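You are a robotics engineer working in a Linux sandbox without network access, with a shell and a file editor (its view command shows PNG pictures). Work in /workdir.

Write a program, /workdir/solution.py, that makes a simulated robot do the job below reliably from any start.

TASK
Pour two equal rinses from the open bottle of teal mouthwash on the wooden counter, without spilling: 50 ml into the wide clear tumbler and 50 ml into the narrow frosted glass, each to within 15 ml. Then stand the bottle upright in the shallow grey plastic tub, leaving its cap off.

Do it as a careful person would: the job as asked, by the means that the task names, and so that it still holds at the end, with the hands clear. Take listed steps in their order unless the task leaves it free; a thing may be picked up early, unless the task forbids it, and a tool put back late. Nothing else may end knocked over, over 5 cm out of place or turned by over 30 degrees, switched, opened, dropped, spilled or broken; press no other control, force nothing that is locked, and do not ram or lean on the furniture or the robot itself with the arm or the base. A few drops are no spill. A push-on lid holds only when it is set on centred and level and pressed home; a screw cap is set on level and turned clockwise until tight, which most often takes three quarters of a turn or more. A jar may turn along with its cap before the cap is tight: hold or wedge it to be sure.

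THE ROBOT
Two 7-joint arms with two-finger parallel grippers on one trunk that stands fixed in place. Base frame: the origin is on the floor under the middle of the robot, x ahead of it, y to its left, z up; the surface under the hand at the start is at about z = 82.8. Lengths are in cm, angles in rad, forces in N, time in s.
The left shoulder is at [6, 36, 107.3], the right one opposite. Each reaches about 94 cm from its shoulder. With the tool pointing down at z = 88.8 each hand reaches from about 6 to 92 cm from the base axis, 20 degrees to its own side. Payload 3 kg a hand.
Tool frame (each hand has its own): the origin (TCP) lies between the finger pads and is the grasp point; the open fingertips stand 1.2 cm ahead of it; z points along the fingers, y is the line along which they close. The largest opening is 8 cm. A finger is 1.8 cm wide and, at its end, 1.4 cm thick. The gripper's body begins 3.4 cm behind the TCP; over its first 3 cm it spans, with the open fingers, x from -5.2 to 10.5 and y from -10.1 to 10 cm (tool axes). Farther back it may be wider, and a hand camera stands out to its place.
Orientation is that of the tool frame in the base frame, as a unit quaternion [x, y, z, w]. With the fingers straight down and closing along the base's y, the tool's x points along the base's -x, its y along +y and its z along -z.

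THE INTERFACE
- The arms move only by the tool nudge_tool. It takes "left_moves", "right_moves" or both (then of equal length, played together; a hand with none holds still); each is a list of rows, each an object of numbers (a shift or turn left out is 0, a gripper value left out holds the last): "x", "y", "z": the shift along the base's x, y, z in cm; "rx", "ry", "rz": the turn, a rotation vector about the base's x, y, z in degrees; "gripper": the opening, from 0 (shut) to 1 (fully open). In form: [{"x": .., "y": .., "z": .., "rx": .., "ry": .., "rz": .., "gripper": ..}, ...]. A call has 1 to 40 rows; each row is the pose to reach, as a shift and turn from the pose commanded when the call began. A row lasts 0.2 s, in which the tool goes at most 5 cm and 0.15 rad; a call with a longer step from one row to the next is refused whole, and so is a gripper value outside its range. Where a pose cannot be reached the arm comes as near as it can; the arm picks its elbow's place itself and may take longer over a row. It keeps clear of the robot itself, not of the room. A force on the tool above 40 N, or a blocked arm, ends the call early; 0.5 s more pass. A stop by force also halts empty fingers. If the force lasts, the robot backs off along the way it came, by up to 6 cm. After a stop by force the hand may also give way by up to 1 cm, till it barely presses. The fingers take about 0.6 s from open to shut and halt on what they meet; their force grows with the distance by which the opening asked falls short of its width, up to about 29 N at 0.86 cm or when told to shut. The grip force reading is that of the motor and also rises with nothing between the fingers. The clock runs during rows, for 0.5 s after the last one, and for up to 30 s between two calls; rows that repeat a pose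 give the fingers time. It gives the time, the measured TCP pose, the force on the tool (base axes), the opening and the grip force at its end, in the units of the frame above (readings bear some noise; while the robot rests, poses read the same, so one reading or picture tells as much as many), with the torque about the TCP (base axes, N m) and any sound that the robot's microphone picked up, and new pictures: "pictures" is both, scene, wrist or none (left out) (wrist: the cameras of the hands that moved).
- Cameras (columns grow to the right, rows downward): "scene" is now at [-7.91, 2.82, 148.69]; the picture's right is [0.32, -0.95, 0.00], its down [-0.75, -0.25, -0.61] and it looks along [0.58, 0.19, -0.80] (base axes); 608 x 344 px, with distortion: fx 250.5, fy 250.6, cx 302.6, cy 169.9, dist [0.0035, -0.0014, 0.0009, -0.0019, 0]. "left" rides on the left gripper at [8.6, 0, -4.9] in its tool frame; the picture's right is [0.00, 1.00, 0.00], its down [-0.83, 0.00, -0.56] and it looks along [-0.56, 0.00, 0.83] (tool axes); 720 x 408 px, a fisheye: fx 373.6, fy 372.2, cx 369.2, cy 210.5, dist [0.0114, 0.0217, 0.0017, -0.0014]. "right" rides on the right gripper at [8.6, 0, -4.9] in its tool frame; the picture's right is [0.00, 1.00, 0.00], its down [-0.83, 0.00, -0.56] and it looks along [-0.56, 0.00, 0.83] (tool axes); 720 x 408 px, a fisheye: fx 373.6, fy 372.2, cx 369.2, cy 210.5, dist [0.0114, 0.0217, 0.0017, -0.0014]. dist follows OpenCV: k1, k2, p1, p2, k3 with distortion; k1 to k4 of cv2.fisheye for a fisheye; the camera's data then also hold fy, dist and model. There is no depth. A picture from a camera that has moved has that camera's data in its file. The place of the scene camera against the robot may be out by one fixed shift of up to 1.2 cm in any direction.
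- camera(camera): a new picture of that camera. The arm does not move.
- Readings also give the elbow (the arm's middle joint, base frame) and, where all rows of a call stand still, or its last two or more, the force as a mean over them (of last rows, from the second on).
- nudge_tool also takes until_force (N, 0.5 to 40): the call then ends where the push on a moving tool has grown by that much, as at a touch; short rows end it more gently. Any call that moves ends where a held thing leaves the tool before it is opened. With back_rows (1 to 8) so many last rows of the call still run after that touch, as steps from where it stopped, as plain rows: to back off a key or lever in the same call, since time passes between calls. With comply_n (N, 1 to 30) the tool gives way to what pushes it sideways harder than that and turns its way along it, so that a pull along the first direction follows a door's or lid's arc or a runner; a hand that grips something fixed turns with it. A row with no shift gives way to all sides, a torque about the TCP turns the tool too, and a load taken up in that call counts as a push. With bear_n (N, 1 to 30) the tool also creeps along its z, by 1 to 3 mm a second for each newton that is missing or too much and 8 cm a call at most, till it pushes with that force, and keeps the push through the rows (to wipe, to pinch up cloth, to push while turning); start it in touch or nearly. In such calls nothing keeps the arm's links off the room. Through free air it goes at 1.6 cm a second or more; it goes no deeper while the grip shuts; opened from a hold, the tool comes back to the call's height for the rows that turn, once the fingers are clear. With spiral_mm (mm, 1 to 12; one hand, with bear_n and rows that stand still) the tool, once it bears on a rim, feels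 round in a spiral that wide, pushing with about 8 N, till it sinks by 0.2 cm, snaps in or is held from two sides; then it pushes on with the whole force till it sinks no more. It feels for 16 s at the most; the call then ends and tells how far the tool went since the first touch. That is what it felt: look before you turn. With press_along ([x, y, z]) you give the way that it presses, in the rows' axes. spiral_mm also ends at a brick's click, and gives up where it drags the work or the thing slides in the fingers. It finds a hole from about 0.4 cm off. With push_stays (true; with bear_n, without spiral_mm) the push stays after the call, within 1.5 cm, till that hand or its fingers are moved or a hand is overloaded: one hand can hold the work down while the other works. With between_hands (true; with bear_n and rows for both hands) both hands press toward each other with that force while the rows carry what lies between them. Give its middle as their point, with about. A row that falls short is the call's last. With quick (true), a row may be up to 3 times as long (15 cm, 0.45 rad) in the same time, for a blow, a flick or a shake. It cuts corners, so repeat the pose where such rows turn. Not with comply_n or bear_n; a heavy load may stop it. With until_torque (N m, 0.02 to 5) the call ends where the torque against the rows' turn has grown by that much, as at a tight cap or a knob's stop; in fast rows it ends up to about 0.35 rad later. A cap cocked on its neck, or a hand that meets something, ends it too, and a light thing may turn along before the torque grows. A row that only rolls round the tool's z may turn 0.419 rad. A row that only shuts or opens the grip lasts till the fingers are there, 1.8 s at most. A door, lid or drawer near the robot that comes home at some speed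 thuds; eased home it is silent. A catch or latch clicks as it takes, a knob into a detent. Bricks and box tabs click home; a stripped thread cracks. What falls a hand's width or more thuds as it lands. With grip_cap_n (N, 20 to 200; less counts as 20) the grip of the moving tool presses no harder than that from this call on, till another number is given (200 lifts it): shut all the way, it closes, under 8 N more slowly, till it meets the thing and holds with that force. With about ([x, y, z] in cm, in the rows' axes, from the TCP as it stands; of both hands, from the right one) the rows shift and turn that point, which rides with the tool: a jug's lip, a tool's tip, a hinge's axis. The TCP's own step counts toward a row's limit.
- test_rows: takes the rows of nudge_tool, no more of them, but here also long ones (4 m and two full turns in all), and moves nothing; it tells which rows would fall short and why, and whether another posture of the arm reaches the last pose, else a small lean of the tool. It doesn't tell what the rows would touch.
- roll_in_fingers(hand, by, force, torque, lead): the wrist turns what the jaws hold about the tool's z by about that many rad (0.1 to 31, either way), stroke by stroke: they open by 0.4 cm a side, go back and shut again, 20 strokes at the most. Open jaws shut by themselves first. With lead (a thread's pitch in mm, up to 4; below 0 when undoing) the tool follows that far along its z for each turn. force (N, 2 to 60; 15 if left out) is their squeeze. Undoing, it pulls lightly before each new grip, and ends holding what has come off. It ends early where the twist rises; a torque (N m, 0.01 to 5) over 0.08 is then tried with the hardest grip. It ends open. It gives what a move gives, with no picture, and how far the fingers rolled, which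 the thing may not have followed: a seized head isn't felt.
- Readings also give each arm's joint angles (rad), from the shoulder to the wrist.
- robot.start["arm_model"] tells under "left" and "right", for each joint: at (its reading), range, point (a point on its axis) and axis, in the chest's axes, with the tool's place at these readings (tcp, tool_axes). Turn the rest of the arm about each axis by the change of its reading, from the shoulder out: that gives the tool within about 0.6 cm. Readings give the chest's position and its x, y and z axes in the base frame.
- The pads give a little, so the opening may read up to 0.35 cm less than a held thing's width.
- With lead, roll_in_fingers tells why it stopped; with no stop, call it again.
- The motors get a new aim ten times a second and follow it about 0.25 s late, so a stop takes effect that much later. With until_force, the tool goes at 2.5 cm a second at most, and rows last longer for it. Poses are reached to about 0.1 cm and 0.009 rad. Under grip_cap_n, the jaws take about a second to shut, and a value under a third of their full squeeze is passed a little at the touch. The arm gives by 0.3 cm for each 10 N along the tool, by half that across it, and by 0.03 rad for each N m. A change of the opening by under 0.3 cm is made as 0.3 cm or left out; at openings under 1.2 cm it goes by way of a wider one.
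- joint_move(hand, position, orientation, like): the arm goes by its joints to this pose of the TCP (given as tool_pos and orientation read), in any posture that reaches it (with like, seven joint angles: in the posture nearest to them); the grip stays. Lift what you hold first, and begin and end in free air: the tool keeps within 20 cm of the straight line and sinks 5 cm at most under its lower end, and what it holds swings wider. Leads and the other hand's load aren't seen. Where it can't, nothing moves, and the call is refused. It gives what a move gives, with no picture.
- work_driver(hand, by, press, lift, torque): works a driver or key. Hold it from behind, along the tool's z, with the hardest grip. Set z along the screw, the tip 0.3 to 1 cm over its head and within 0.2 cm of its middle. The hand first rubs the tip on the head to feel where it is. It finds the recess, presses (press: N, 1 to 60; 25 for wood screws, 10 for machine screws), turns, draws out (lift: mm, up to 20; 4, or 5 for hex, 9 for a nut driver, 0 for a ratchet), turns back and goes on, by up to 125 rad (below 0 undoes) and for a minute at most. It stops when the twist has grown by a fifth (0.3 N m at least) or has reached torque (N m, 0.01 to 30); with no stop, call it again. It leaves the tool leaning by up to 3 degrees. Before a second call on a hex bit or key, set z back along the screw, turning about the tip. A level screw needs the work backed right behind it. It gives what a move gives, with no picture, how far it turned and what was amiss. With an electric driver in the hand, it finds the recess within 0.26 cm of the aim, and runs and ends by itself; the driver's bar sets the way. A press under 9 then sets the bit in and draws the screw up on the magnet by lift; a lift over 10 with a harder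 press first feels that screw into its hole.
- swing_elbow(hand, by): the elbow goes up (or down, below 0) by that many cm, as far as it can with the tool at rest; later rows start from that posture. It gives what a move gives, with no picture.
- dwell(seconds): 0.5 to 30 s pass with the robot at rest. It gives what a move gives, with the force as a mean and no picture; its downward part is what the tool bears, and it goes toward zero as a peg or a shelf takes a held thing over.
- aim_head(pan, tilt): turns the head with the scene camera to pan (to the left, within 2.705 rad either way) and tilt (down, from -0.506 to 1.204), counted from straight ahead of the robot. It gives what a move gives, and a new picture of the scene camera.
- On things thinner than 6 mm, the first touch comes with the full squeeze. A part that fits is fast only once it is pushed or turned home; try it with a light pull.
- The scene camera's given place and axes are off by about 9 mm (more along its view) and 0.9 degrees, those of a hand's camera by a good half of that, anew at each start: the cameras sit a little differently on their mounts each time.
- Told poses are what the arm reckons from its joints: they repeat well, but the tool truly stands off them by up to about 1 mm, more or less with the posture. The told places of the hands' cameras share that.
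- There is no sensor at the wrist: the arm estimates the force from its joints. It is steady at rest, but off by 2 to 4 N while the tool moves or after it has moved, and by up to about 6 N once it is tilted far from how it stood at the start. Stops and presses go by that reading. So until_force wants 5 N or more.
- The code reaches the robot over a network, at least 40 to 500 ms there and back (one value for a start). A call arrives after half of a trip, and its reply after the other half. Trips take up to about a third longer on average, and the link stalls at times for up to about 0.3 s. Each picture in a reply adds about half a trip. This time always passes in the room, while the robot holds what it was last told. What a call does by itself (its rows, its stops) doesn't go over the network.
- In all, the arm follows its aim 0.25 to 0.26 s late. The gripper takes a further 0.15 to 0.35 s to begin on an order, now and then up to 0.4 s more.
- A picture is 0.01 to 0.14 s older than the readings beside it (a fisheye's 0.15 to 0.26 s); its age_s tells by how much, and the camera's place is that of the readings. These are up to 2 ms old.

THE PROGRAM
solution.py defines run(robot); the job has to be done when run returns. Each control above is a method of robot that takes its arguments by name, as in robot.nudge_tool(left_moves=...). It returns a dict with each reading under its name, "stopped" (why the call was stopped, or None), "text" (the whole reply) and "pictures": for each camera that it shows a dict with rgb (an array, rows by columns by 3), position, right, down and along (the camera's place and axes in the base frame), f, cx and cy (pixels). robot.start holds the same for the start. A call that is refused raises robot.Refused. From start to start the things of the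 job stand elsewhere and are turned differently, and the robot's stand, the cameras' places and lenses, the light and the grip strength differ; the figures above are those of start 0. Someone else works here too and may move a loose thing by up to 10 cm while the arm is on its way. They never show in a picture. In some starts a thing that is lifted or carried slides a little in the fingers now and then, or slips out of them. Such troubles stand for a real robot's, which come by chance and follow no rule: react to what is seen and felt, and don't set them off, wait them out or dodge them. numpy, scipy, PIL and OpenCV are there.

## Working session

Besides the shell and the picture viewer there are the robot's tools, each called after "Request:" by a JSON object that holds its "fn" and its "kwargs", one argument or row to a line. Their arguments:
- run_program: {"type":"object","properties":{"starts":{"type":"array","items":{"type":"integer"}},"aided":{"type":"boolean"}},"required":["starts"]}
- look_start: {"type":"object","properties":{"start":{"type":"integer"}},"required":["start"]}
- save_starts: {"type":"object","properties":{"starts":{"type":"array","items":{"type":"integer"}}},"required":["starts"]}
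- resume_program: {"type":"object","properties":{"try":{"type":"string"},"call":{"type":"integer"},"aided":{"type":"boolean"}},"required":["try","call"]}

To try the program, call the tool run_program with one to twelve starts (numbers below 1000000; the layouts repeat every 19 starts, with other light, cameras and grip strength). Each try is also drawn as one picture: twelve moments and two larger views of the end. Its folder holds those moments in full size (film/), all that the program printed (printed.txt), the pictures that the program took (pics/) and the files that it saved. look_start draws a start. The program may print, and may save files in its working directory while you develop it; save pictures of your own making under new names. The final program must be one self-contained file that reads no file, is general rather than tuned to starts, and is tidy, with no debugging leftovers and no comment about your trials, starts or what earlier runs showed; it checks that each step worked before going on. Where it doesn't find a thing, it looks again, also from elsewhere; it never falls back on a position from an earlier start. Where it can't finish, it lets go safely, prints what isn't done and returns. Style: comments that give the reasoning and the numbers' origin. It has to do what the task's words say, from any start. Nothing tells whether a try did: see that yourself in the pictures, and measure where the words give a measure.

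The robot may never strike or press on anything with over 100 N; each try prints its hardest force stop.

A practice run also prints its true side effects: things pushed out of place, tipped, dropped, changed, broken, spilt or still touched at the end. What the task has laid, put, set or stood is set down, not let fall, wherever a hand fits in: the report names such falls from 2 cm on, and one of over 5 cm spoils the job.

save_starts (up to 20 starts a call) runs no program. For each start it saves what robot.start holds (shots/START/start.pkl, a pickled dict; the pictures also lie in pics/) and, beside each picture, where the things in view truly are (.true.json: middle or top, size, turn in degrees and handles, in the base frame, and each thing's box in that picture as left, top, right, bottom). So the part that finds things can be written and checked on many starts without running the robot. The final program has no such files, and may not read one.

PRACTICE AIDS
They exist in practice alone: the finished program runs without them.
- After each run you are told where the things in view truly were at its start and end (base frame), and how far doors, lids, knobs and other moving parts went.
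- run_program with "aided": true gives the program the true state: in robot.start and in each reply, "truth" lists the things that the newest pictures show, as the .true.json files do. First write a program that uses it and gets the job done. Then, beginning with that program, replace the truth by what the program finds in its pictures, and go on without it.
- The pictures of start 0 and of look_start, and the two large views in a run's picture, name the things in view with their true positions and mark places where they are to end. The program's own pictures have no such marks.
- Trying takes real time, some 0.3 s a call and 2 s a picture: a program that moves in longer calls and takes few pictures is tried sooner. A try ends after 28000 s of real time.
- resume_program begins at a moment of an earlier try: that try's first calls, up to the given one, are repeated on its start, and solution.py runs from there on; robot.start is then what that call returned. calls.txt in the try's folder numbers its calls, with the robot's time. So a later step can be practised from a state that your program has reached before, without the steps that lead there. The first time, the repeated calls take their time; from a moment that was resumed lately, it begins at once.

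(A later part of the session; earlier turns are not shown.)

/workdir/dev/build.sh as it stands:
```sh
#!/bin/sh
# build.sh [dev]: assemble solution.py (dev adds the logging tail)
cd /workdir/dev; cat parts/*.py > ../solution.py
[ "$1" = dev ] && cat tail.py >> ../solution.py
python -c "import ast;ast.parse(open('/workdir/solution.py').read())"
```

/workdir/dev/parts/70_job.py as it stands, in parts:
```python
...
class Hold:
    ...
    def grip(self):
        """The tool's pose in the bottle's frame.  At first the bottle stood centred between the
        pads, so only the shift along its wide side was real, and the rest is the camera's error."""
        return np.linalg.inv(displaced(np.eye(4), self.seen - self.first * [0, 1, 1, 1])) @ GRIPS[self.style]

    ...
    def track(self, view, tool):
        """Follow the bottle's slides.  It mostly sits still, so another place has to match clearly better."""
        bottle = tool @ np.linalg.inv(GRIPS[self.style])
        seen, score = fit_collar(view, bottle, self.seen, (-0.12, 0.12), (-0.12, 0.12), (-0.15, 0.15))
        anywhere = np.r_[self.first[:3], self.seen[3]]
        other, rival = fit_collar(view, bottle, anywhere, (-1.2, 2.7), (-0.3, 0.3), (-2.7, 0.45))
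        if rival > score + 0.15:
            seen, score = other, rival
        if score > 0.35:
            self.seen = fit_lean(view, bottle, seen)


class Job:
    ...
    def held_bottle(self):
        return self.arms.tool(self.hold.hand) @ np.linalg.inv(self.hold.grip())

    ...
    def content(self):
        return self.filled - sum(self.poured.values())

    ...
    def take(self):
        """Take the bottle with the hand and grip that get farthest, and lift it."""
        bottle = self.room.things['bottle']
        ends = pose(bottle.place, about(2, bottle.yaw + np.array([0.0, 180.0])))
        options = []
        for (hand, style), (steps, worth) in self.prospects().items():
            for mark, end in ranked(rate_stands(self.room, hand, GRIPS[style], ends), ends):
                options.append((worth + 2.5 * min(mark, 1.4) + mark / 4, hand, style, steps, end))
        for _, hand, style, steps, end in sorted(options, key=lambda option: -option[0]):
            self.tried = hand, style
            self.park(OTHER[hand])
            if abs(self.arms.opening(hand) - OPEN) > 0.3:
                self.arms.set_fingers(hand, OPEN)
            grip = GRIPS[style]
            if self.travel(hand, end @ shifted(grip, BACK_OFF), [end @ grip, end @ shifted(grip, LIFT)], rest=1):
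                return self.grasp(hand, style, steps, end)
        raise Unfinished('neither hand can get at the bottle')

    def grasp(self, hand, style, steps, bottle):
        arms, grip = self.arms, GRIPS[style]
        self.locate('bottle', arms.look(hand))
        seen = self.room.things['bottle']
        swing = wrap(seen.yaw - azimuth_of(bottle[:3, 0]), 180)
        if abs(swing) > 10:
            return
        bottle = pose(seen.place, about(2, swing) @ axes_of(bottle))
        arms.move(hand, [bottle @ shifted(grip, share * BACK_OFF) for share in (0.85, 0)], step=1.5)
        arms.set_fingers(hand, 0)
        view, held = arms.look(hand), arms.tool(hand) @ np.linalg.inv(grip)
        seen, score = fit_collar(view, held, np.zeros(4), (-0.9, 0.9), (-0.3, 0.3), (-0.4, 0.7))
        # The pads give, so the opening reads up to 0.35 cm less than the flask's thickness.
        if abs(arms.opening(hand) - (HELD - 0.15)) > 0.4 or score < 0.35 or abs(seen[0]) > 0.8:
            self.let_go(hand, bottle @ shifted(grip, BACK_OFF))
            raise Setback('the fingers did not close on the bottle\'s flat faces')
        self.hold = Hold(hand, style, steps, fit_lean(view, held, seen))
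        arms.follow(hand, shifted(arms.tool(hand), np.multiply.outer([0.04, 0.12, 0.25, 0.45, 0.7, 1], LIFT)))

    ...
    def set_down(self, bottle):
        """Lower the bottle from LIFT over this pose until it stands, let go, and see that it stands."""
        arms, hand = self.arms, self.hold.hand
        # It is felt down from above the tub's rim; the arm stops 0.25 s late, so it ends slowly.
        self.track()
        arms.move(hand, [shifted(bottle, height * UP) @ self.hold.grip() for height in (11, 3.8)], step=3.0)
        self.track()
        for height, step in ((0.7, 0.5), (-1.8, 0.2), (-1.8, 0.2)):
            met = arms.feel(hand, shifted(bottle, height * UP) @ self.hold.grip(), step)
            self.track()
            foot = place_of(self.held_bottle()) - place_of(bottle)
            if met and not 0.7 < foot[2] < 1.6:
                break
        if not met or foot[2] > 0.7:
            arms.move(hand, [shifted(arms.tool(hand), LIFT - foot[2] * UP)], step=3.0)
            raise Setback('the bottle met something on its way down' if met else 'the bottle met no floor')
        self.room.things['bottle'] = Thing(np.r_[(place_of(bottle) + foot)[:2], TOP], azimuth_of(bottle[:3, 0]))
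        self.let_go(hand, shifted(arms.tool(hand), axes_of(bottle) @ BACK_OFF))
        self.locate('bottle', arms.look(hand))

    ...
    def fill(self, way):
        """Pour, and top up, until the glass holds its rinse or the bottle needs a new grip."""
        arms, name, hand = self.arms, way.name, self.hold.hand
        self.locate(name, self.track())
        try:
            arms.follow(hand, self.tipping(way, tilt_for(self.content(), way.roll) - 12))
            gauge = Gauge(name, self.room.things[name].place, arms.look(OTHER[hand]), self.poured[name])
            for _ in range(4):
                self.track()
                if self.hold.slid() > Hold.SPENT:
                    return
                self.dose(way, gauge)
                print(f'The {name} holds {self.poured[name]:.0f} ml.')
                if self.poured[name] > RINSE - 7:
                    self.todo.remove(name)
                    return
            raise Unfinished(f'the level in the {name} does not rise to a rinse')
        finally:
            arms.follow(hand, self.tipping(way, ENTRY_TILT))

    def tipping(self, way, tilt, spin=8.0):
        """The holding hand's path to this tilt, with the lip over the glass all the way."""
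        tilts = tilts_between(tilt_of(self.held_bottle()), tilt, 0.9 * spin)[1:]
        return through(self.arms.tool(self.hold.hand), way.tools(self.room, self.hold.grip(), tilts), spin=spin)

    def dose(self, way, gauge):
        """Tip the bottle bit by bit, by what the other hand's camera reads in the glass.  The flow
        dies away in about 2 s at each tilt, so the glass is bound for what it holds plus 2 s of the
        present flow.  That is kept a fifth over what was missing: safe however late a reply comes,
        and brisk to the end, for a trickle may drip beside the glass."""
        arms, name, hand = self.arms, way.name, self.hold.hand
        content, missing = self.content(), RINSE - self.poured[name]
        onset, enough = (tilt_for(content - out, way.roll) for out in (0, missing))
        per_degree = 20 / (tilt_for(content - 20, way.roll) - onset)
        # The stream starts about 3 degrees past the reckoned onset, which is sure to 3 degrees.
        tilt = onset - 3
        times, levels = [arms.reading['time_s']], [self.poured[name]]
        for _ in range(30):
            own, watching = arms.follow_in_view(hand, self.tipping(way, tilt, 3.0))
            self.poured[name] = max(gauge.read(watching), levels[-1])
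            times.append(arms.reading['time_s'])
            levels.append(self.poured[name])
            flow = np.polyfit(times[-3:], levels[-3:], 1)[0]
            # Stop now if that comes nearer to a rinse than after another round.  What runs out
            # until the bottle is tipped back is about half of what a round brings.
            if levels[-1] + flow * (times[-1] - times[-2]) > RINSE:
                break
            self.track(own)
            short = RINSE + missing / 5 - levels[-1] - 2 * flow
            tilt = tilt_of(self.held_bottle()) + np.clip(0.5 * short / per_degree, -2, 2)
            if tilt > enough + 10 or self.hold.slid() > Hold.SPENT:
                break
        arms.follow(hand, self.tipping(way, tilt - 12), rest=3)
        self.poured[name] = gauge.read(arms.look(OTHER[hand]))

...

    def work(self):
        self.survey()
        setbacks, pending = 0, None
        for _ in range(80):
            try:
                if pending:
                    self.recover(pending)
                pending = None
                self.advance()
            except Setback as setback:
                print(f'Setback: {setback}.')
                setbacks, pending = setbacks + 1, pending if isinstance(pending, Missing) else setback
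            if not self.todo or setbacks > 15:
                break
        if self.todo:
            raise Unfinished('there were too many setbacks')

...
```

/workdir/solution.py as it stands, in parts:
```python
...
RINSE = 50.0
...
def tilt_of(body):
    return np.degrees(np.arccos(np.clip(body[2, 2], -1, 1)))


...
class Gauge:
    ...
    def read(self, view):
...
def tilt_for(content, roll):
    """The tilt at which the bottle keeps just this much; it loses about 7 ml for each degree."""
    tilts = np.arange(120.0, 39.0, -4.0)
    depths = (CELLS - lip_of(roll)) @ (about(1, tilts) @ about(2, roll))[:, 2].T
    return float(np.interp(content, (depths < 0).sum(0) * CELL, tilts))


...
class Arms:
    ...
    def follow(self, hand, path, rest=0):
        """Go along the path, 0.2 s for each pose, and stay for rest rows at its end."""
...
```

```bash
cd /workdir/dev; python - <<'EOF'
p='parts/70_job.py'; s=open(p).read()
def rep(a,b):
    global s
    assert s.count(a)==1,a
    s=s.replace(a,b)
rep('''        """Follow the bottle's slides.  It mostly sits still, so another place has to match clearly better."""
''','''        """Follow the bottle's slides.  It mostly sits still, so another place, anywhere on its way down
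        and out of the fingers, has to match clearly better.  If the collar is hidden, nothing changes."""
''')
rep('''                options.append((worth + 2.5''','''                # A cramped way to the bottle, with a mark under 1.4, soon costs more than a new grip.
                options.append((worth + 2.5''')
rep('''    def grasp(self, hand, style, steps, bottle):
''','''    def grasp(self, hand, style, steps, bottle):
        """From over the mouth, close on the bottle and lift it, gently at first.  If it turns out to
        stand over 10 degrees askew, the hand's way was checked for the wrong yaw, and nothing is done."""
''')
rep('''            if met and not 0.7 < foot[2] < 1.6:
''','''            # Between the tub's rim and its floor there is nothing to touch but for a drift of the force.
            if met and not 0.7 < foot[2] < 1.6:
''')
rep('''            arms.follow(hand, self.tipping(way, tilt_for(self.content(), way.roll) - 12))
''','''            # The gauge's first picture is taken 12 degrees short of the flow, with the hand's shadow in place.
            arms.follow(hand, self.tipping(way, tilt_for(self.content(), way.roll) - 12))
''')
rep('''                if self.poured[name] > RINSE - 7:
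''','''                # A top-up brings about 10 ml, so it is worth it only if 7 ml are missing.
                if self.poured[name] > RINSE - 7:
''')
rep('''            tilt = tilt_of(self.held_bottle()) + np.clip(0.5 * short / per_degree, -2, 2)
''','''            # Half of the correction in each round damps the gauge's noise.  If the tilt gets 10 degrees
            # past what should do, the bottle is tipped back and the glass is read at rest.
            tilt = tilt_of(self.held_bottle()) + np.clip(0.5 * short / per_degree, -2, 2)
''')
rep('''    def work(self):
''','''    def work(self):
        """The job takes five to ten advances; the limits only keep it from going on for ever."""
''')
open(p,'w').write(s)
EOF
./build.sh; python lint.py | tail -2; sed -n '/^    def take/,$p' ../solution.py
```

```text
attribute? azimuth
1466 lines
    def take(self):
        """Take the bottle with the hand and grip that get farthest, and lift it."""
        bottle = self.room.things['bottle']
        ends = pose(bottle.place, about(2, bottle.yaw + np.array([0.0, 180.0])))
        options = []
        for (hand, style), (steps, worth) in self.prospects().items():
            for mark, end in ranked(rate_stands(self.room, hand, GRIPS[style], ends), ends):
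                # A cramped way to the bottle, with a mark under 1.4, soon costs more than a new grip.
                options.append((worth + 2.5 * min(mark, 1.4) + mark / 4, hand, style, steps, end))
        for _, hand, style, steps, end in sorted(options, key=lambda option: -option[0]):
            self.tried = hand, style
            self.park(OTHER[hand])
            if abs(self.arms.opening(hand) - OPEN) > 0.3:
                self.arms.set_fingers(hand, OPEN)
            grip = GRIPS[style]
            if self.travel(hand, end @ shifted(grip, BACK_OFF), [end @ grip, end @ shifted(grip, LIFT)], rest=1):
                return self.grasp(hand, style, steps, end)
        raise Unfinished('neither hand can get at the bottle')

    def grasp(self, hand, style, steps, bottle):
        """From over the mouth, close on the bottle and lift it, gently at first.  If it turns out to
        stand over 10 degrees askew, the hand's way was checked for the wrong yaw, and nothing is done."""
        arms, grip = self.arms, GRIPS[style]
        self.locate('bottle', arms.look(hand))
        seen = self.room.things['bottle']
        swing = wrap(seen.yaw - azimuth_of(bottle[:3, 0]), 180)
        if abs(swing) > 10:
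            return
        bottle = pose(seen.place, about(2, swing) @ axes_of(bottle))
        arms.move(hand, [bottle @ shifted(grip, share * BACK_OFF) for share in (0.85, 0)], step=1.5)
        arms.set_fingers(hand, 0)
        view, held = arms.look(hand), arms.tool(hand) @ np.linalg.inv(grip)
        seen, score = fit_collar(view, held, np.zeros(4), (-0.9, 0.9), (-0.3, 0.3), (-0.4, 0.7))
        # The pads give, so the opening reads up to 0.35 cm less than the flask's thickness.
        if abs(arms.opening(hand) - (HELD - 0.15)) > 0.4 or score < 0.35 or abs(seen[0]) > 0.8:
            self.let_go(hand, bottle @ shifted(grip, BACK_OFF))
            raise Setback('the fingers did not close on the bottle\'s flat faces')
        self.hold = Hold(hand, style, steps, fit_lean(view, held, seen))
        arms.follow(hand, shifted(arms.tool(hand), np.multiply.outer([0.04, 0.12, 0.25, 0.45, 0.7, 1], LIFT)))

    def let_go(self, hand, clear):
        """Open the fingers and draw them off the standing bottle, to the pose clear."""
        self.hold = None
        self.arms.set_fingers(hand, OPEN)
        self.arms.move(hand, [clear], step=1.5, rest=1)

    def set_down(self, bottle):
        """Lower the bottle from LIFT over this pose until it stands, let go, and see that it stands."""
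        arms, hand = self.arms, self.hold.hand
        # It is felt down from above the tub's rim; the arm stops 0.25 s late, so it ends slowly.
        self.track()
        arms.move(hand, [shifted(bottle, height * UP) @ self.hold.grip() for height in (11, 3.8)], step=3.0)
        self.track()
        for height, step in ((0.7, 0.5), (-1.8, 0.2), (-1.8, 0.2)):
            met = arms.feel(hand, shifted(bottle, height * UP) @ self.hold.grip(), step)
            self.track()
            foot = place_of(self.held_bottle()) - place_of(bottle)
            # Between the tub's rim and its floor there is nothing to touch but for a drift of the force.
            if met and not 0.7 < foot[2] < 1.6:
                break
        if not met or foot[2] > 0.7:
            arms.move(hand, [shifted(arms.tool(hand), LIFT - foot[2] * UP)], step=3.0)
            raise Setback('the bottle met something on its way down' if met else 'the bottle met no floor')
        self.room.things['bottle'] = Thing(np.r_[(place_of(bottle) + foot)[:2], TOP], azimuth_of(bottle[:3, 0]))
        self.let_go(hand, shifted(arms.tool(hand), axes_of(bottle) @ BACK_OFF))
        self.locate('bottle', arms.look(hand))

    def go_over(self, stands):
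        """Carry the bottle to LIFT over the first of these poses that the arm reaches; returns it."""
        grip = self.hold.grip()
        for _, bottle in stands[:6]:
            then = [bottle @ grip, bottle @ shifted(grip, BACK_OFF)]
            if self.travel(self.hold.hand, shifted(bottle, LIFT) @ grip, then):
                return bottle
        return None

    def stand_aside(self, takers):
        """Stand the bottle on free wood, where one of the takers (hand, style, worth) can get at it."""
        hand, grip = self.hold.hand, self.hold.grip()
        self.park(OTHER[hand])
        now = self.arms.tool(hand)
        spots = self.room.free_spots()
        spot, yaw = grid(range(len(spots)), range(0, 360, 15))
        bottles = pose(spots[spot.astype(int)], about(2, yaw))
        # A near place is preferred, the more so if the bottle has slid; a cm counts like two degrees.
        effort = norm(place_of(bottles) - place_of(now)) + np.abs(wrap(yaw - yaw_and_lean(now)[0])) / 2
        marks = rate_stands(self.room, hand, grip, bottles) - effort * (1 + 3 * self.hold.slid()) / 150
        best = np.argsort(-marks)[:400]
        bottles, marks = bottles[best], marks[best]
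        if takers:
            ends = [bottles, bottles @ pose(0 * UP, about(2, 180.0))]
            marks = marks + np.max([rate_stands(self.room, taker, GRIPS[style], end) + worth
                                    for taker, style, worth in takers for end in ends], 0)
        bottle = self.go_over(ranked(marks, bottles))
        if bottle is None:
            raise Setback('no place was reached to stand the bottle')
        self.set_down(bottle)

    # ------------------------------------------------------------------------ the steps

    def pour_plans(self, name):
        """Ways to pour with this hold, by how well they can be done and watched: each with the
        holding hand's poses, and with poses from which the other hand's camera sees the glass."""
        hand, grip = self.hold.hand, self.hold.grip()
        limb, plans = self.limb(hand), []
        for mark, way in self.ways(hand, grip, name)[:12]:
            tools = way.sweep(self.room, grip, self.remains(name))
            options = viewpoints(self.room, OTHER[hand], name, 30, limb.balls(tools), limb.balls(tools[-5:]))
            if options:
                plans.append((mark + 0.7 * options[0][0], way, tools, [tool for _, tool in options[:12]]))
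        return [plan[1:] for plan in sorted(plans, key=lambda plan: -plan[0])]

    def pour(self, name):
        """Work on a glass's rinse; returns False if this hold cannot get at it."""
        hand, watcher = self.hold.hand, OTHER[self.hold.hand]
        self.park(watcher)
        for way, tools, lookouts in self.pour_plans(name):
            if self.travel(hand, tools[0], tools[1:], rest=1):
                self.locate(name, self.track())
                if self.hold.slid() > Hold.WORN:
                    return True
                if any(self.travel(watcher, tool) for tool in lookouts):
                    self.fill(way)
                    return True
        return False

    def fill(self, way):
        """Pour, and top up, until the glass holds its rinse or the bottle needs a new grip."""
        arms, name, hand = self.arms, way.name, self.hold.hand
        self.locate(name, self.track())
        try:
            # The gauge's first picture is taken 12 degrees short of the flow, with the hand's shadow in place.
            arms.follow(hand, self.tipping(way, tilt_for(self.content(), way.roll) - 12))
            gauge = Gauge(name, self.room.things[name].place, arms.look(OTHER[hand]), self.poured[name])
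            for _ in range(4):
                self.track()
                if self.hold.slid() > Hold.SPENT:
                    return
                self.dose(way, gauge)
                print(f'The {name} holds {self.poured[name]:.0f} ml.')
                # A top-up brings about 10 ml, so it is worth it only if 7 ml are missing.
                if self.poured[name] > RINSE - 7:
                    self.todo.remove(name)
                    return
            raise Unfinished(f'the level in the {name} does not rise to a rinse')
        finally:
            arms.follow(hand, self.tipping(way, ENTRY_TILT))

    def tipping(self, way, tilt, spin=8.0):
        """The holding hand's path to this tilt, with the lip over the glass all the way."""
        tilts = tilts_between(tilt_of(self.held_bottle()), tilt, 0.9 * spin)[1:]
        return through(self.arms.tool(self.hold.hand), way.tools(self.room, self.hold.grip(), tilts), spin=spin)

    def dose(self, way, gauge):
        """Tip the bottle bit by bit, by what the other hand's camera reads in the glass.  The flow
        dies away in about 2 s at each tilt, so the glass is bound for what it holds plus 2 s of the
        present flow.  That is kept a fifth over what was missing: safe however late a reply comes,
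        and brisk to the end, for a trickle may drip beside the glass."""
        arms, name, hand = self.arms, way.name, self.hold.hand
        content, missing = self.content(), RINSE - self.poured[name]
        onset, enough = (tilt_for(content - out, way.roll) for out in (0, missing))
        per_degree = 20 / (tilt_for(content - 20, way.roll) - onset)
        # The stream starts about 3 degrees past the reckoned onset, which is sure to 3 degrees.
        tilt = onset - 3
        times, levels = [arms.reading['time_s']], [self.poured[name]]
        for _ in range(30):
            own, watching = arms.follow_in_view(hand, self.tipping(way, tilt, 3.0))
            self.poured[name] = max(gauge.read(watching), levels[-1])
            times.append(arms.reading['time_s'])
            levels.append(self.poured[name])
            flow = np.polyfit(times[-3:], levels[-3:], 1)[0]
            # Stop now if that comes nearer to a rinse than after another round.  What runs out
            # until the bottle is tipped back is about half of what a round brings.
            if levels[-1] + flow * (times[-1] - times[-2]) > RINSE:
                break
            self.track(own)
            short = RINSE + missing / 5 - levels[-1] - 2 * flow
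            # Half of the correction in each round damps the gauge's noise.  If the tilt gets 10 degrees
            # past what should do, the bottle is tipped back and the glass is read at rest.
            tilt = tilt_of(self.held_bottle()) + np.clip(0.5 * short / per_degree, -2, 2)
            if tilt > enough + 10 or self.hold.slid() > Hold.SPENT:
                break
        arms.follow(hand, self.tipping(way, tilt - 12), rest=3)
        self.poured[name] = gauge.read(arms.look(OTHER[hand]))

    def put_in_tub(self):
        """Stand the bottle in the tub; returns False if this hold cannot get at it."""
        hand, grip = self.hold.hand, self.hold.grip()
        self.park(OTHER[hand])
        # Right over the tub the bottle would hide it, so the hand first looks from beside or behind it.
        looks = [(shifted(bottle, LIFT + axes_of(bottle) @ aside) @ grip, bottle)
                 for _, bottle in self.ways(hand, grip, 'tub')[:3] for aside in ((0, 14, 0), (0, -14, 0), (-17, 0, 0))]
        here = place_of(self.arms.tool(hand))
        for tool, bottle in sorted(looks, key=lambda l: norm(place_of(l[0]) - here) - 20 * posture(hand, l[0])[0]):
            if self.travel(hand, tool, [shifted(bottle, LIFT) @ grip, bottle @ grip], rest=1):
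                self.locate('tub', self.track())
                break
        bottle = self.go_over(self.ways(hand, self.hold.grip(), 'tub'))
        if bottle is None:
            return False
        self.set_down(bottle)
        self.locate('tub', self.arms.look(hand))
        return True

    def advance(self):
        """Do the next thing that brings the job on."""
        if not self.hold:
            # A standing bottle whose middle is 1.5 cm within the tub's rim can only be in the tub.
            things = self.room.things
            if self.todo == ['tub'] and gap_to('tub', things['tub'], things['bottle'].place + UP) < -1.5:
                self.todo.clear()
            else:
                self.take()
            return
        self.track()
        hold, step = self.hold, self.todo[0]
        # The way into the tub is no longer than that to a new grip.
        if step not in hold.steps or hold.slid() > Hold.WORN and step != 'tub':
            self.stand_aside([(*option, worth) for option, (steps, worth) in self.prospects().items() if steps])
        elif not (self.put_in_tub() if step == 'tub' else self.pour(step)):
            self.marks[hold.hand, hold.style, step] = -np.inf
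            hold.steps = []

    def recover(self, setback):
        """Look for what was missed, or else for what the hand was bound for."""
        things, missed = self.room.things, isinstance(setback, Missing)
        name = setback.name if missed else self.todo[0] if self.hold else 'bottle'
        self.mishaps[self.tried] += not missed
        if self.hold and name == 'bottle':
            # A bottle that slipped as it was lifted stands right under the hand.
            hand, last, self.hold = self.hold.hand, self.held_bottle(), None
            things[name] = Thing(np.r_[place_of(last)[:2], TOP], 0.0)
            self.arms.set_fingers(hand, OPEN)
            return self.locate(name, self.arms.look(hand))
        for hand in sorted(SIDE, key=lambda hand: hand not in self.free_hands()):
            self.park(hand)
        before = things[name].place
        if not self.find_again(name) and missed:
            raise Unfinished(f'the {name} no longer stands where it was, and was not found near there')
        if missed and name != 'bottle' and norm(things[name].place - before) < 0.7:
            self.half_hidden.add(name)

    def free_hands(self):
        return [hand for hand in SIDE if not (self.hold and self.hold.hand == hand)]

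    def work(self):
        """The job takes five to ten advances; the limits only keep it from going on for ever."""
        self.survey()
        setbacks, pending = 0, None
        for _ in range(80):
            try:
                if pending:
                    self.recover(pending)
                pending = None
                self.advance()
            except Setback as setback:
                print(f'Setback: {setback}.')
                setbacks, pending = setbacks + 1, pending if isinstance(pending, Missing) else setback
            if not self.todo or setbacks > 15:
                break
        if self.todo:
            raise Unfinished('there were too many setbacks')

    def leave(self):
        """Stand the bottle somewhere if it is still held, and take the hands away."""
        for _ in range(3 if self.room else 0):
            try:
                if self.hold:
                    self.stand_aside([])
                for hand in SIDE:
                    self.park(hand)
                return
            except Setback as setback:
                print(f'Setback: {setback}.')
                self.hold = None if isinstance(setback, Missing) else self.hold


def run(robot):
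    job = Job(robot)
    try:
        job.work()
    except (Unfinished, Setback) as reason:
        print(f'Stopped: {reason}.')
    finally:
        job.leave()
    for step in job.todo:
        print('Not done: ' + ('the bottle is not in the tub.' if step == 'tub' else f'the rinse in the {step}.'))
    for name in RINSES:
        if job.poured[name] > RINSE + 15:
            print(f'Not done right: the {name} holds too much.')
```

Request:
{"fn": "run_program", "kwargs": {
  "starts": [1900,1901,1902,1903,1904,1905,1906,1907,1908,1909,1910,1911]
}}

```text
start 1900: the program ran to its end; ended at 154 s after 95 calls; force stops 0; side effects: none; picture: runs/014_start1900/film.png
truly, at the start (base frame, cm): mouthwash bottle middle [62.1, -20.9, 90.1], turned -1.0 degrees; rinsing cup middle [50.2, 22.3, 87.4], turned -93.0 degrees; toothbrush glass middle [61.7, 20.3, 88.1], turned 162.0 degrees; drip tub middle [55.3, -8.0, 84.2], turned -71.0 degrees; soap dispenser pump middle [83.8, 27.0, 98.8], slid to -0.0 (shut 0.0, open 1.4); roll-on deodorant middle [98.0, -25.9, 125.5], turned -98.0 degrees; ultraviolet box start button middle [71.3, 39.0, 86.1], slid to -0.0 (shut 0.0, open 0.3); roll-on deodorant cap middle [98.0, -25.9, 129.1], turned -98.0 degrees; cotton bud pot middle [100.0, -20.5, 124.9], turned -85.0 degrees; cotton bud pot lid middle [100.0, -20.5, 128.4], turned -85.0 degrees; cleaning sponge middle [75.0, 24.0, 84.3]; ultraviolet box lid middle [78.4, 47.0, 88.5], turned to -0.0 degrees (shut 0.0, open 100.0); soap dispenser middle [85.0, 27.0, 89.5], turned -90.0 degrees; hair wax jar middle [100.0, -12.1, 124.4], turned -98.0 degrees; hair wax jar lid middle [100.0, -12.1, 127.0], turned -98.0 degrees; deodorant stick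 middle [103.5, -29.3, 126.3], turned -88.0 degrees
truly, at the end (base frame, cm): mouthwash bottle middle [55.3, -8.4, 90.5], turned 18.0 degrees; rinsing cup middle [50.2, 22.3, 87.4], turned -93.0 degrees; toothbrush glass middle [61.7, 20.3, 88.1], turned 162.0 degrees; drip tub middle [55.3, -8.0, 84.2], turned -71.0 degrees
truly, parts that move: soap dispenser pump slides from 0 (shut) to 14 (open) mm: -0 at the start, -0 to -0 on the way, -0 at the end; ultraviolet box start button slides from 0 (shut) to 3 (open) mm: -0 at the start, -0 to -0 on the way, -0 at the end; ultraviolet box lid turns from 0 (shut) to 100 (open) degrees: -0 at the start, -0 to -0 on the way, -0 at the end; basin tap lever turns from 0 (shut) to 26 (open) degrees: -0 at the start, -0 to -0 on the way, -0 at the end; top vanity drawer slides from 0 (shut) to 350 (open) mm: 0 at the start, 0 to 0 on the way, 0 at the end
The tumbler holds 52 ml.
The glass holds 48 ml.

start 1901: the program ran to its end; ended at 159 s after 92 calls; force stops 0; side effects: none; picture: runs/014_start1901/film.png
truly, at the start (base frame, cm): mouthwash bottle middle [76.9, -27.3, 90.1], turned -7.0 degrees; rinsing cup middle [60.8, 7.4, 87.4], turned -55.0 degrees; toothbrush glass middle [53.3, -7.1, 88.1], turned 147.0 degrees; drip tub middle [62.7, -23.0, 84.2], turned -122.0 degrees; soap dispenser pump middle [88.8, 22.0, 98.8], slid to -0.0 (shut 0.0, open 1.4); cleaning sponge middle [80.0, 19.0, 84.3]
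truly, at the end (base frame, cm): mouthwash bottle middle [62.5, -22.8, 90.5], turned 148.0 degrees; rinsing cup middle [60.8, 7.4, 87.4], turned -55.0 degrees; toothbrush glass middle [53.3, -7.1, 88.1], turned 147.0 degrees; drip tub middle [62.7, -23.0, 84.2], turned -122.0 degrees
truly, parts that move: soap dispenser pump slides from 0 (shut) to 14 (open) mm: -0 at the start, -0 to -0 on the way, -0 at the end; ultraviolet box start button slides from 0 (shut) to 3 (open) mm: -0 at the start, -0 to -0 on the way, -0 at the end; ultraviolet box lid turns from 0 (shut) to 100 (open) degrees: -0 at the start, -0 to -0 on the way, -0 at the end; top vanity drawer slides from 0 (shut) to 350 (open) mm: 0 at the start, 0 to 0 on the way, 0 at the end; basin tap lever turns from 0 (shut) to 26 (open) degrees: -0 at the start, -0 to -0 on the way, -0 at the end; battery charger power switch turns from 0 (shut) to 12 (open) degrees: -0 at the start, -0 to -0 on the way, -0 at the end; top right bench drawer slides from 0 (shut) to 380 (open) mm: 0 at the start, 0 to 0 on the way, 0 at the end
The tumbler holds 44 ml.
The glass holds 47 ml.

start 1902: the program ran to its end; ended at 270 s after 155 calls; force stops 0; side effects: none; picture: runs/014_start1902/film.png
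truly, at the start (base frame, cm): mouthwash bottle middle [79.9, -16.7, 90.1], turned 21.0 degrees; rinsing cup middle [55.3, 25.6, 87.4], turned 172.0 degrees; toothbrush glass middle [76.4, 22.5, 88.1], turned -135.0 degrees; drip tub middle [71.0, 11.9, 84.2], turned -77.0 degrees
truly, at the end (base frame, cm): mouthwash bottle middle [71.3, 11.8, 90.5], turned -162.0 degrees; rinsing cup middle [55.3, 25.6, 87.4], turned 172.0 degrees; toothbrush glass middle [76.4, 22.5, 88.1], turned -135.0 degrees; drip tub middle [71.0, 11.9, 84.2], turned -77.0 degrees
truly, parts that move: soap dispenser pump slides from 0 (shut) to 14 (open) mm: -0 at the start, -0 to -0 on the way, -0 at the end; ultraviolet box start button slides from 0 (shut) to 3 (open) mm: -0 at the start, -0 to -0 on the way, -0 at the end; top vanity drawer slides from 0 (shut) to 350 (open) mm: 0 at the start, 0 to 0 on the way, 0 at the end; basin tap lever turns from 0 (shut) to 26 (open) degrees: -0 at the start, -0 to -0 on the way, -0 at the end; ultraviolet box lid turns from 0 (shut) to 100 (open) degrees: -0 at the start, -0 to -0 on the way, -0 at the end
The tumbler holds 43 ml.
The tumbler holds 49 ml.
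The glass holds 48 ml.

start 1903: the program ran to its end; ended at 178 s after 105 calls; force stops 0; side effects: none; picture: runs/014_start1903/film.png
truly, at the start (base frame, cm): mouthwash bottle middle [68.5, -15.1, 90.1], turned -110.0 degrees; rinsing cup middle [62.3, 0.2, 87.4], turned 103.0 degrees; toothbrush glass middle [49.8, -8.0, 88.1], turned -30.0 degrees; drip tub middle [90.1, -13.3, 84.2], turned 89.0 degrees; soap dispenser pump middle [88.8, 22.0, 98.8], slid to -0.0 (shut 0.0, open 1.4); cleaning sponge middle [80.0, 19.0, 84.3]; soap dispenser middle [90.0, 22.0, 89.5], turned -90.0 degrees; ultraviolet box start button middle [76.3, 34.0, 86.1], slid to -0.0 (shut 0.0, open 0.3)
truly, at the end (base frame, cm): mouthwash bottle middle [90.3, -13.1, 90.5], turned 175.0 degrees; rinsing cup middle [62.3, 0.2, 87.4], turned 103.0 degrees; toothbrush glass middle [49.8, -8.0, 88.1], turned -30.0 degrees; drip tub middle [90.1, -13.3, 84.2], turned 89.0 degrees
truly, parts that move: soap dispenser pump slides from 0 (shut) to 14 (open) mm: -0 at the start, -0 to -0 on the way, -0 at the end; ultraviolet box start button slides from 0 (shut) to 3 (open) mm: -0 at the start, -0 to -0 on the way, -0 at the end; ultraviolet box lid turns from 0 (shut) to 100 (open) degrees: -0 at the start, -0 to -0 on the way, -0 at the end; top vanity drawer slides from 0 (shut) to 350 (open) mm: 0 at the start, 0 to 0 on the way, 0 at the end
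The tumbler holds 43 ml.
The tumbler holds 53 ml.
The glass holds 44 ml.

start 1904: the program ran to its end; ended at 222 s after 168 calls; force stops 0; side effects: none; picture: runs/014_start1904/film.png
truly, at the start (base frame, cm): mouthwash bottle middle [59.2, -0.6, 90.1], turned -110.0 degrees; rinsing cup middle [75.9, 0.6, 87.4], turned -21.0 degrees; toothbrush glass middle [44.5, 2.9, 88.1], turned -83.0 degrees; drip tub middle [69.1, -18.7, 84.2], turned -172.0 degrees; soap dispenser pump middle [83.8, 17.0, 98.8], slid to -0.0 (shut 0.0, open 1.4)
truly, at the end (base frame, cm): mouthwash bottle middle [69.1, -18.8, 90.5], turned -82.0 degrees; rinsing cup middle [75.9, 0.6, 87.4], turned -21.0 degrees; toothbrush glass middle [44.5, 2.9, 88.1], turned -83.0 degrees; drip tub middle [69.1, -18.7, 84.2], turned -172.0 degrees
truly, parts that move: soap dispenser pump slides from 0 (shut) to 14 (open) mm: -0 at the start, -0 to -0 on the way, -0 at the end; ultraviolet box start button slides from 0 (shut) to 3 (open) mm: -0 at the start, -0 to -0 on the way, -0 at the end; ultraviolet box lid turns from 0 (shut) to 100 (open) degrees: -0 at the start, -0 to -0 on the way, -0 at the end; top vanity drawer slides from 0 (shut) to 350 (open) mm: 0 at the start, 0 to 0 on the way, 0 at the end; middle vanity drawer slides from 0 (shut) to 350 (open) mm: 0 at the start, 0 to 0 on the way, 0 at the end; battery charger power switch turns from 0 (shut) to 12 (open) degrees: -0 at the start, -0 to -0 on the way, -0 at the end; battery tester test button slides from 0 (shut) to 3 (open) mm: -0 at the start, -0 to -0 on the way, -0 at the end
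Setback: the bottle is not in the fingers any more.
Setback: the bottle is not where it was.
The tumbler holds 50 ml.
The glass holds 47 ml.

start 1905: the program ran to its end; ended at 168 s after 92 calls; force stops 0; side effects: none; picture: runs/014_start1905/film.png
truly, at the start (base frame, cm): mouthwash bottle middle [64.7, -32.6, 90.1], turned 13.0 degrees; rinsing cup middle [56.8, 1.0, 87.4], turned 118.0 degrees; toothbrush glass middle [55.2, -9.2, 88.1], turned 25.0 degrees; drip tub middle [59.4, -18.0, 84.2], turned 89.0 degrees
truly, at the end (base frame, cm): mouthwash bottle middle [59.4, -18.0, 90.5], turned -1.0 degrees; rinsing cup middle [56.8, 1.0, 87.4], turned 118.0 degrees; toothbrush glass middle [55.2, -9.2, 88.1], turned 25.0 degrees; drip tub middle [59.4, -18.0, 84.2], turned 89.0 degrees
truly, parts that move: soap dispenser pump slides from 0 (shut) to 14 (open) mm: -0 at the start, -0 to -0 on the way, -0 at the end; ultraviolet box start button slides from 0 (shut) to 3 (open) mm: -0 at the start, -0 to -0 on the way, -0 at the end; ultraviolet box lid turns from 0 (shut) to 100 (open) degrees: -0 at the start, -0 to -0 on the way, -0 at the end; top vanity drawer slides from 0 (shut) to 350 (open) mm: 0 at the start, 0 to 0 on the way, 0 at the end; battery tester test button slides from 0 (shut) to 3 (open) mm: -0 at the start, -0 to -0 on the way, -0 at the end
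The tumbler holds 51 ml.
The glass holds 52 ml.

start 1906: the program ran to its end; ended at 266 s after 140 calls; force stops 0; side effects: none; picture: runs/014_start1906/film.png
truly, at the start (base frame, cm): mouthwash bottle middle [58.4, -18.9, 90.1], turned -65.0 degrees; rinsing cup middle [71.2, 7.6, 87.4], turned 84.0 degrees; toothbrush glass middle [76.5, -8.5, 88.1], turned 98.0 degrees; drip tub middle [75.7, -23.1, 84.2], turned 29.0 degrees
truly, at the end (base frame, cm): mouthwash bottle middle [75.6, -22.6, 90.5], turned 119.0 degrees; rinsing cup middle [71.2, 7.6, 87.4], turned 84.0 degrees; toothbrush glass middle [76.5, -8.5, 88.1], turned 98.0 degrees; drip tub middle [75.7, -23.1, 84.2], turned 29.0 degrees
truly, parts that move: soap dispenser pump slides from 0 (shut) to 14 (open) mm: -0 at the start, -0 to -0 on the way, -0 at the end; ultraviolet box start button slides from 0 (shut) to 3 (open) mm: -0 at the start, -0 to -0 on the way, -0 at the end; ultraviolet box lid turns from 0 (shut) to 100 (open) degrees: -0 at the start, -0 to -0 on the way, -0 at the end; top vanity drawer slides from 0 (shut) to 350 (open) mm: 0 at the start, 0 to 0 on the way, 0 at the end; middle vanity drawer slides from 0 (shut) to 350 (open) mm: 0 at the start, 0 to 0 on the way, 0 at the end; battery charger power switch turns from 0 (shut) to 12 (open) degrees: -0 at the start, -0 to -0 on the way, -0 at the end; battery tester test button slides from 0 (shut) to 3 (open) mm: -0 at the start, -0 to -0 on the way, -0 at the end; top right bench drawer slides from 0 (shut) to 380 (open) mm: 0 at the start, 0 to 0 on the way, 0 at the end
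The tumbler holds 52 ml.
The glass holds 46 ml.

start 1907: the program ran to its end; ended at 160 s after 93 calls; force stops 0; side effects: mouthwash tipped; spilled 96 ml or g; mouthwash was dropped, not set down; something was spilt; picture: runs/014_start1907/film.png
truly, at the start (base frame, cm): mouthwash bottle middle [51.6, 7.2, 90.1], turned -173.0 degrees; rinsing cup middle [50.6, 20.2, 87.4], turned -90.0 degrees; toothbrush glass middle [65.3, 10.6, 88.1], turned 163.0 degrees; drip tub middle [63.7, -18.4, 84.2], turned 21.0 degrees; soap dispenser pump middle [88.8, 27.0, 98.8], slid to -0.0 (shut 0.0, open 1.4); ultraviolet box start button middle [76.3, 39.0, 86.1], slid to -0.0 (shut 0.0, open 0.3)
truly, at the end (base frame, cm): mouthwash bottle middle [67.3, 33.6, 86.6], turned 113.0 degrees; rinsing cup middle [50.6, 20.2, 87.4], turned -90.0 degrees; toothbrush glass middle [65.3, 10.6, 88.1], turned 163.0 degrees; drip tub middle [63.7, -18.4, 84.2], turned 21.0 degrees
truly, parts that move: soap dispenser pump slides from 0 (shut) to 14 (open) mm: -0 at the start, -0 to -0 on the way, -0 at the end; ultraviolet box start button slides from 0 (shut) to 3 (open) mm: -0 at the start, -0 to -0 on the way, -0 at the end; top vanity drawer slides from 0 (shut) to 350 (open) mm: 0 at the start, 0 to 0 on the way, 0 at the end; ultraviolet box lid turns from 0 (shut) to 100 (open) degrees: -0 at the start, -0 to -0 on the way, -0 at the end; battery tester test button slides from 0 (shut) to 3 (open) mm: -0 at the start, -0 to -0 on the way, -0 at the end; battery charger power switch turns from 0 (shut) to 12 (open) degrees: -0 at the start, -0 to -0 on the way, -0 at the end
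Setback: the bottle met something on its way down.
Setback: the bottle is not in the fingers any more.
Setback: the bottle is not where it was.
Stopped: the bottle no longer stands where it was, and was not found near there.
Not done: the rinse in the tumbler.
Not done: the rinse in the glass.
Not done: the bottle is not in the tub.

start 1908: the program ran to its end; ended at 158 s after 102 calls; force stops 0; side effects: none; picture: runs/014_start1908/film.png
truly, at the start (base frame, cm): mouthwash bottle middle [77.3, -32.3, 90.1], turned -66.0 degrees; rinsing cup middle [57.0, -9.0, 87.4], turned 145.0 degrees; toothbrush glass middle [53.3, 17.6, 88.1], turned 179.0 degrees; drip tub middle [60.6, -27.1, 84.2], turned -98.0 degrees; soap dispenser pump middle [88.8, 17.0, 98.8], slid to -0.0 (shut 0.0, open 1.4); ultraviolet box start button middle [76.3, 29.0, 86.1], slid to -0.0 (shut 0.0, open 0.3); cleaning sponge middle [80.0, 14.0, 84.3]
truly, at the end (base frame, cm): mouthwash bottle middle [60.3, -26.7, 90.5], turned 173.0 degrees; rinsing cup middle [57.0, -9.0, 87.4], turned 145.0 degrees; toothbrush glass middle [53.3, 17.6, 88.1], turned 179.0 degrees; drip tub middle [60.6, -27.1, 84.2], turned -97.0 degrees
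truly, parts that move: soap dispenser pump slides from 0 (shut) to 14 (open) mm: -0 at the start, -0 to -0 on the way, -0 at the end; ultraviolet box start button slides from 0 (shut) to 3 (open) mm: -0 at the start, -0 to -0 on the way, -0 at the end; ultraviolet box lid turns from 0 (shut) to 100 (open) degrees: -0 at the start, -0 to -0 on the way, -0 at the end; top vanity drawer slides from 0 (shut) to 350 (open) mm: 0 at the start, 0 to 0 on the way, 0 at the end; basin tap lever turns from 0 (shut) to 26 (open) degrees: -0 at the start, -0 to -0 on the way, -0 at the end; battery tester test button slides from 0 (shut) to 3 (open) mm: -0 at the start, -0 to -0 on the way, -0 at the end; top right bench drawer slides from 0 (shut) to 380 (open) mm: 0 at the start, 0 to 0 on the way, 0 at the end
The tumbler holds 40 ml.
The tumbler holds 50 ml.
The glass holds 47 ml.

start 1909: the program ran to its end; ended at 201 s after 117 calls; force stops 0; side effects: none; picture: runs/014_start1909/film.png
truly, at the start (base frame, cm): mouthwash bottle middle [76.9, -24.9, 90.1], turned -99.0 degrees; rinsing cup middle [71.4, 2.8, 87.4], turned 65.0 degrees; toothbrush glass middle [71.3, 23.4, 88.1], turned -108.0 degrees; drip tub middle [62.5, -21.0, 84.2], turned -82.0 degrees; soap dispenser pump middle [88.8, 22.0, 98.8], slid to -0.0 (shut 0.0, open 1.4)
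truly, at the end (base frame, cm): mouthwash bottle middle [62.7, -20.8, 90.5], turned -172.0 degrees; rinsing cup middle [71.4, 2.8, 87.4], turned 65.0 degrees; toothbrush glass middle [71.3, 23.4, 88.1], turned -108.0 degrees; drip tub middle [62.5, -21.0, 84.2], turned -82.0 degrees
truly, parts that move: soap dispenser pump slides from 0 (shut) to 14 (open) mm: -0 at the start, -0 to -0 on the way, -0 at the end; ultraviolet box start button slides from 0 (shut) to 3 (open) mm: -0 at the start, -0 to -0 on the way, -0 at the end; ultraviolet box lid turns from 0 (shut) to 100 (open) degrees: -0 at the start, -0 to -0 on the way, -0 at the end; basin tap lever turns from 0 (shut) to 26 (open) degrees: -0 at the start, -0 to -0 on the way, -0 at the end; top vanity drawer slides from 0 (shut) to 350 (open) mm: 0 at the start, 0 to 0 on the way, 0 at the end; battery charger power switch turns from 0 (shut) to 12 (open) degrees: -0 at the start, -0 to -0 on the way, -0 at the end; battery tester test button slides from 0 (shut) to 3 (open) mm: -0 at the start, -0 to -0 on the way, -0 at the end
The tumbler holds 50 ml.
The glass holds 46 ml.

start 1910: the program ran to its end; ended at 262 s after 173 calls; force stops 0; side effects: none; picture: runs/014_start1910/film.png
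truly, at the start (base frame, cm): mouthwash bottle middle [57.7, -6.4, 90.1], turned 153.0 degrees; rinsing cup middle [63.9, 14.0, 87.4], turned 128.0 degrees; toothbrush glass middle [75.5, 12.0, 88.1], turned 115.0 degrees; drip tub middle [76.3, -16.0, 84.2], turned 160.0 degrees
truly, at the end (base frame, cm): mouthwash bottle middle [76.3, -15.8, 90.5], turned -109.0 degrees; rinsing cup middle [63.9, 14.0, 87.4], turned 128.0 degrees; toothbrush glass middle [75.5, 12.0, 88.1], turned 115.0 degrees; drip tub middle [76.3, -16.0, 84.2], turned 160.0 degrees
truly, parts that move: soap dispenser pump slides from 0 (shut) to 14 (open) mm: -0 at the start, -0 to -0 on the way, -0 at the end; ultraviolet box start button slides from 0 (shut) to 3 (open) mm: -0 at the start, -0 to -0 on the way, -0 at the end; top vanity drawer slides from 0 (shut) to 350 (open) mm: 0 at the start, 0 to 0 on the way, 0 at the end; ultraviolet box lid turns from 0 (shut) to 100 (open) degrees: -0 at the start, -0 to -0 on the way, -0 at the end; battery tester test button slides from 0 (shut) to 3 (open) mm: -0 at the start, -0 to -0 on the way, -0 at the end; top right bench drawer slides from 0 (shut) to 380 (open) mm: 0 at the start, 0 to 0 on the way, 0 at the end; middle vanity drawer slides from 0 (shut) to 350 (open) mm: 0 at the start, 0 to 0 on the way, 0 at the end; basin tap lever turns from 0 (shut) to 26 (open) degrees: -0 at the start, -0 to -0 on the way, -0 at the end
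The tumbler holds 48 ml.
The glass holds 41 ml.
The glass holds 50 ml.

start 1911: the program ran to its end; ended at 184 s after 108 calls; force stops 0; side effects: none; picture: runs/014_start1911/film.png
truly, at the start (base frame, cm): mouthwash bottle middle [51.3, 3.4, 90.1], turned 153.0 degrees; rinsing cup middle [64.1, 18.2, 87.4], turned 64.0 degrees; toothbrush glass middle [46.5, 13.0, 88.1], turned -58.0 degrees; drip tub middle [67.9, -3.0, 84.2], turned -165.0 degrees; ultraviolet box start button middle [71.3, 29.0, 86.1], slid to -0.0 (shut 0.0, open 0.3); ultraviolet box lid middle [78.4, 37.0, 88.5], turned to -0.0 degrees (shut 0.0, open 100.0); soap dispenser pump middle [83.8, 17.0, 98.8], slid to -0.0 (shut 0.0, open 1.4)
truly, at the end (base frame, cm): mouthwash bottle middle [68.2, -3.1, 90.5], turned -81.0 degrees; rinsing cup middle [64.1, 18.2, 87.4], turned 64.0 degrees; toothbrush glass middle [46.5, 13.0, 88.1], turned -58.0 degrees; drip tub middle [67.9, -3.0, 84.2], turned -165.0 degrees
truly, parts that move: ultraviolet box start button slides from 0 (shut) to 3 (open) mm: -0 at the start, -0 to -0 on the way, -0 at the end; ultraviolet box lid turns from 0 (shut) to 100 (open) degrees: -0 at the start, -0 to -0 on the way, -0 at the end; soap dispenser pump slides from 0 (shut) to 14 (open) mm: -0 at the start, -0 to -0 on the way, -0 at the end; top vanity drawer slides from 0 (shut) to 350 (open) mm: 0 at the start, 0 to 0 on the way, 0 at the end; battery tester test button slides from 0 (shut) to 3 (open) mm: -0 at the start, -0 to -0 on the way, -0 at the end; top right bench drawer slides from 0 (shut) to 380 (open) mm: 0 at the start, 0 to 0 on the way, 0 at the end; middle vanity drawer slides from 0 (shut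) to 350 (open) mm: 0 at the start, 0 to 0 on the way, 0 at the end
The tumbler holds 48 ml.
The glass holds 42 ml.
The glass holds 53 ml.
```

```bash
cd /workdir; cp solution.py dev/solution_014.py; cut -c1-220 runs/014_start1907/calls.txt | sed -n 18,75p; ls runs/014_start1907/pics | grep png | tr '\n' ' '
```

```text
18 26.6 s camera
19 30.4 s nudge_tool
20 48.8 s nudge_tool
21 49.0 s test_rows
22 55.3 s nudge_tool
23 55.5 s camera
24 57.5 s nudge_tool
25 59.2 s nudge_tool
26 59.4 s camera
27 61.8 s nudge_tool
28 62.0 s camera
29 62.9 s test_rows
30 64.1 s nudge_tool
31 64.3 s camera
32 66.1 s nudge_tool
33 66.3 s camera
34 68.7 s nudge_tool
35 68.9 s camera
36 70.7 s nudge_tool
37 70.8 s camera
38 72.6 s nudge_tool
39 72.7 s camera
40 74.8 s nudge_tool
41 75.1 s test_rows
42 80.4 s nudge_tool
43 80.9 s test_rows
44 85.4 s nudge_tool
45 85.5 s camera
46 86.0 s test_rows
47 91.2 s nudge_tool
48 93.0 s nudge_tool
49 93.2 s camera
50 93.6 s test_rows
51 98.8 s nudge_tool
52 99.7 s nudge_tool
53 99.9 s camera
54 101.2 s test_rows
55 103.8 s nudge_tool
56 105.2 s nudge_tool
57 105.4 s camera
58 105.7 s test_rows
59 108.4 s nudge_tool
60 108.8 s test_rows
61 114.0 s nudge_tool
62 115.1 s nudge_tool
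63 115.2 s camera
64 115.6 s test_rows
65 120.0 s nudge_tool
66 120.2 s camera
67 120.5 s test_rows
68 122.5 s nudge_tool
69 122.8 s test_rows
70 127.1 s nudge_tool
71 127.2 s camera
72 127.6 s test_rows
73 129.6 s nudge_tool
74 129.7 s camera
75 130.1 s test_rows
000_left.png 000_right.png 000_scene.png 004_right.png 006_right.png 008_right.png 011_right.png 015_left.png 017_left.png 019_left.png 022_left.png 029_left.png 032_left.png 035_left.png 038_left.png 040_left.png 043_left.png 045_left.png 047_left.png 055_right.png 061_right.png 066_left.png 071_left.png 078_left.png 082_left.png 088_right.png 091_right.png 098_left.png 102_left.png 108_right.png 111_right.png 
```

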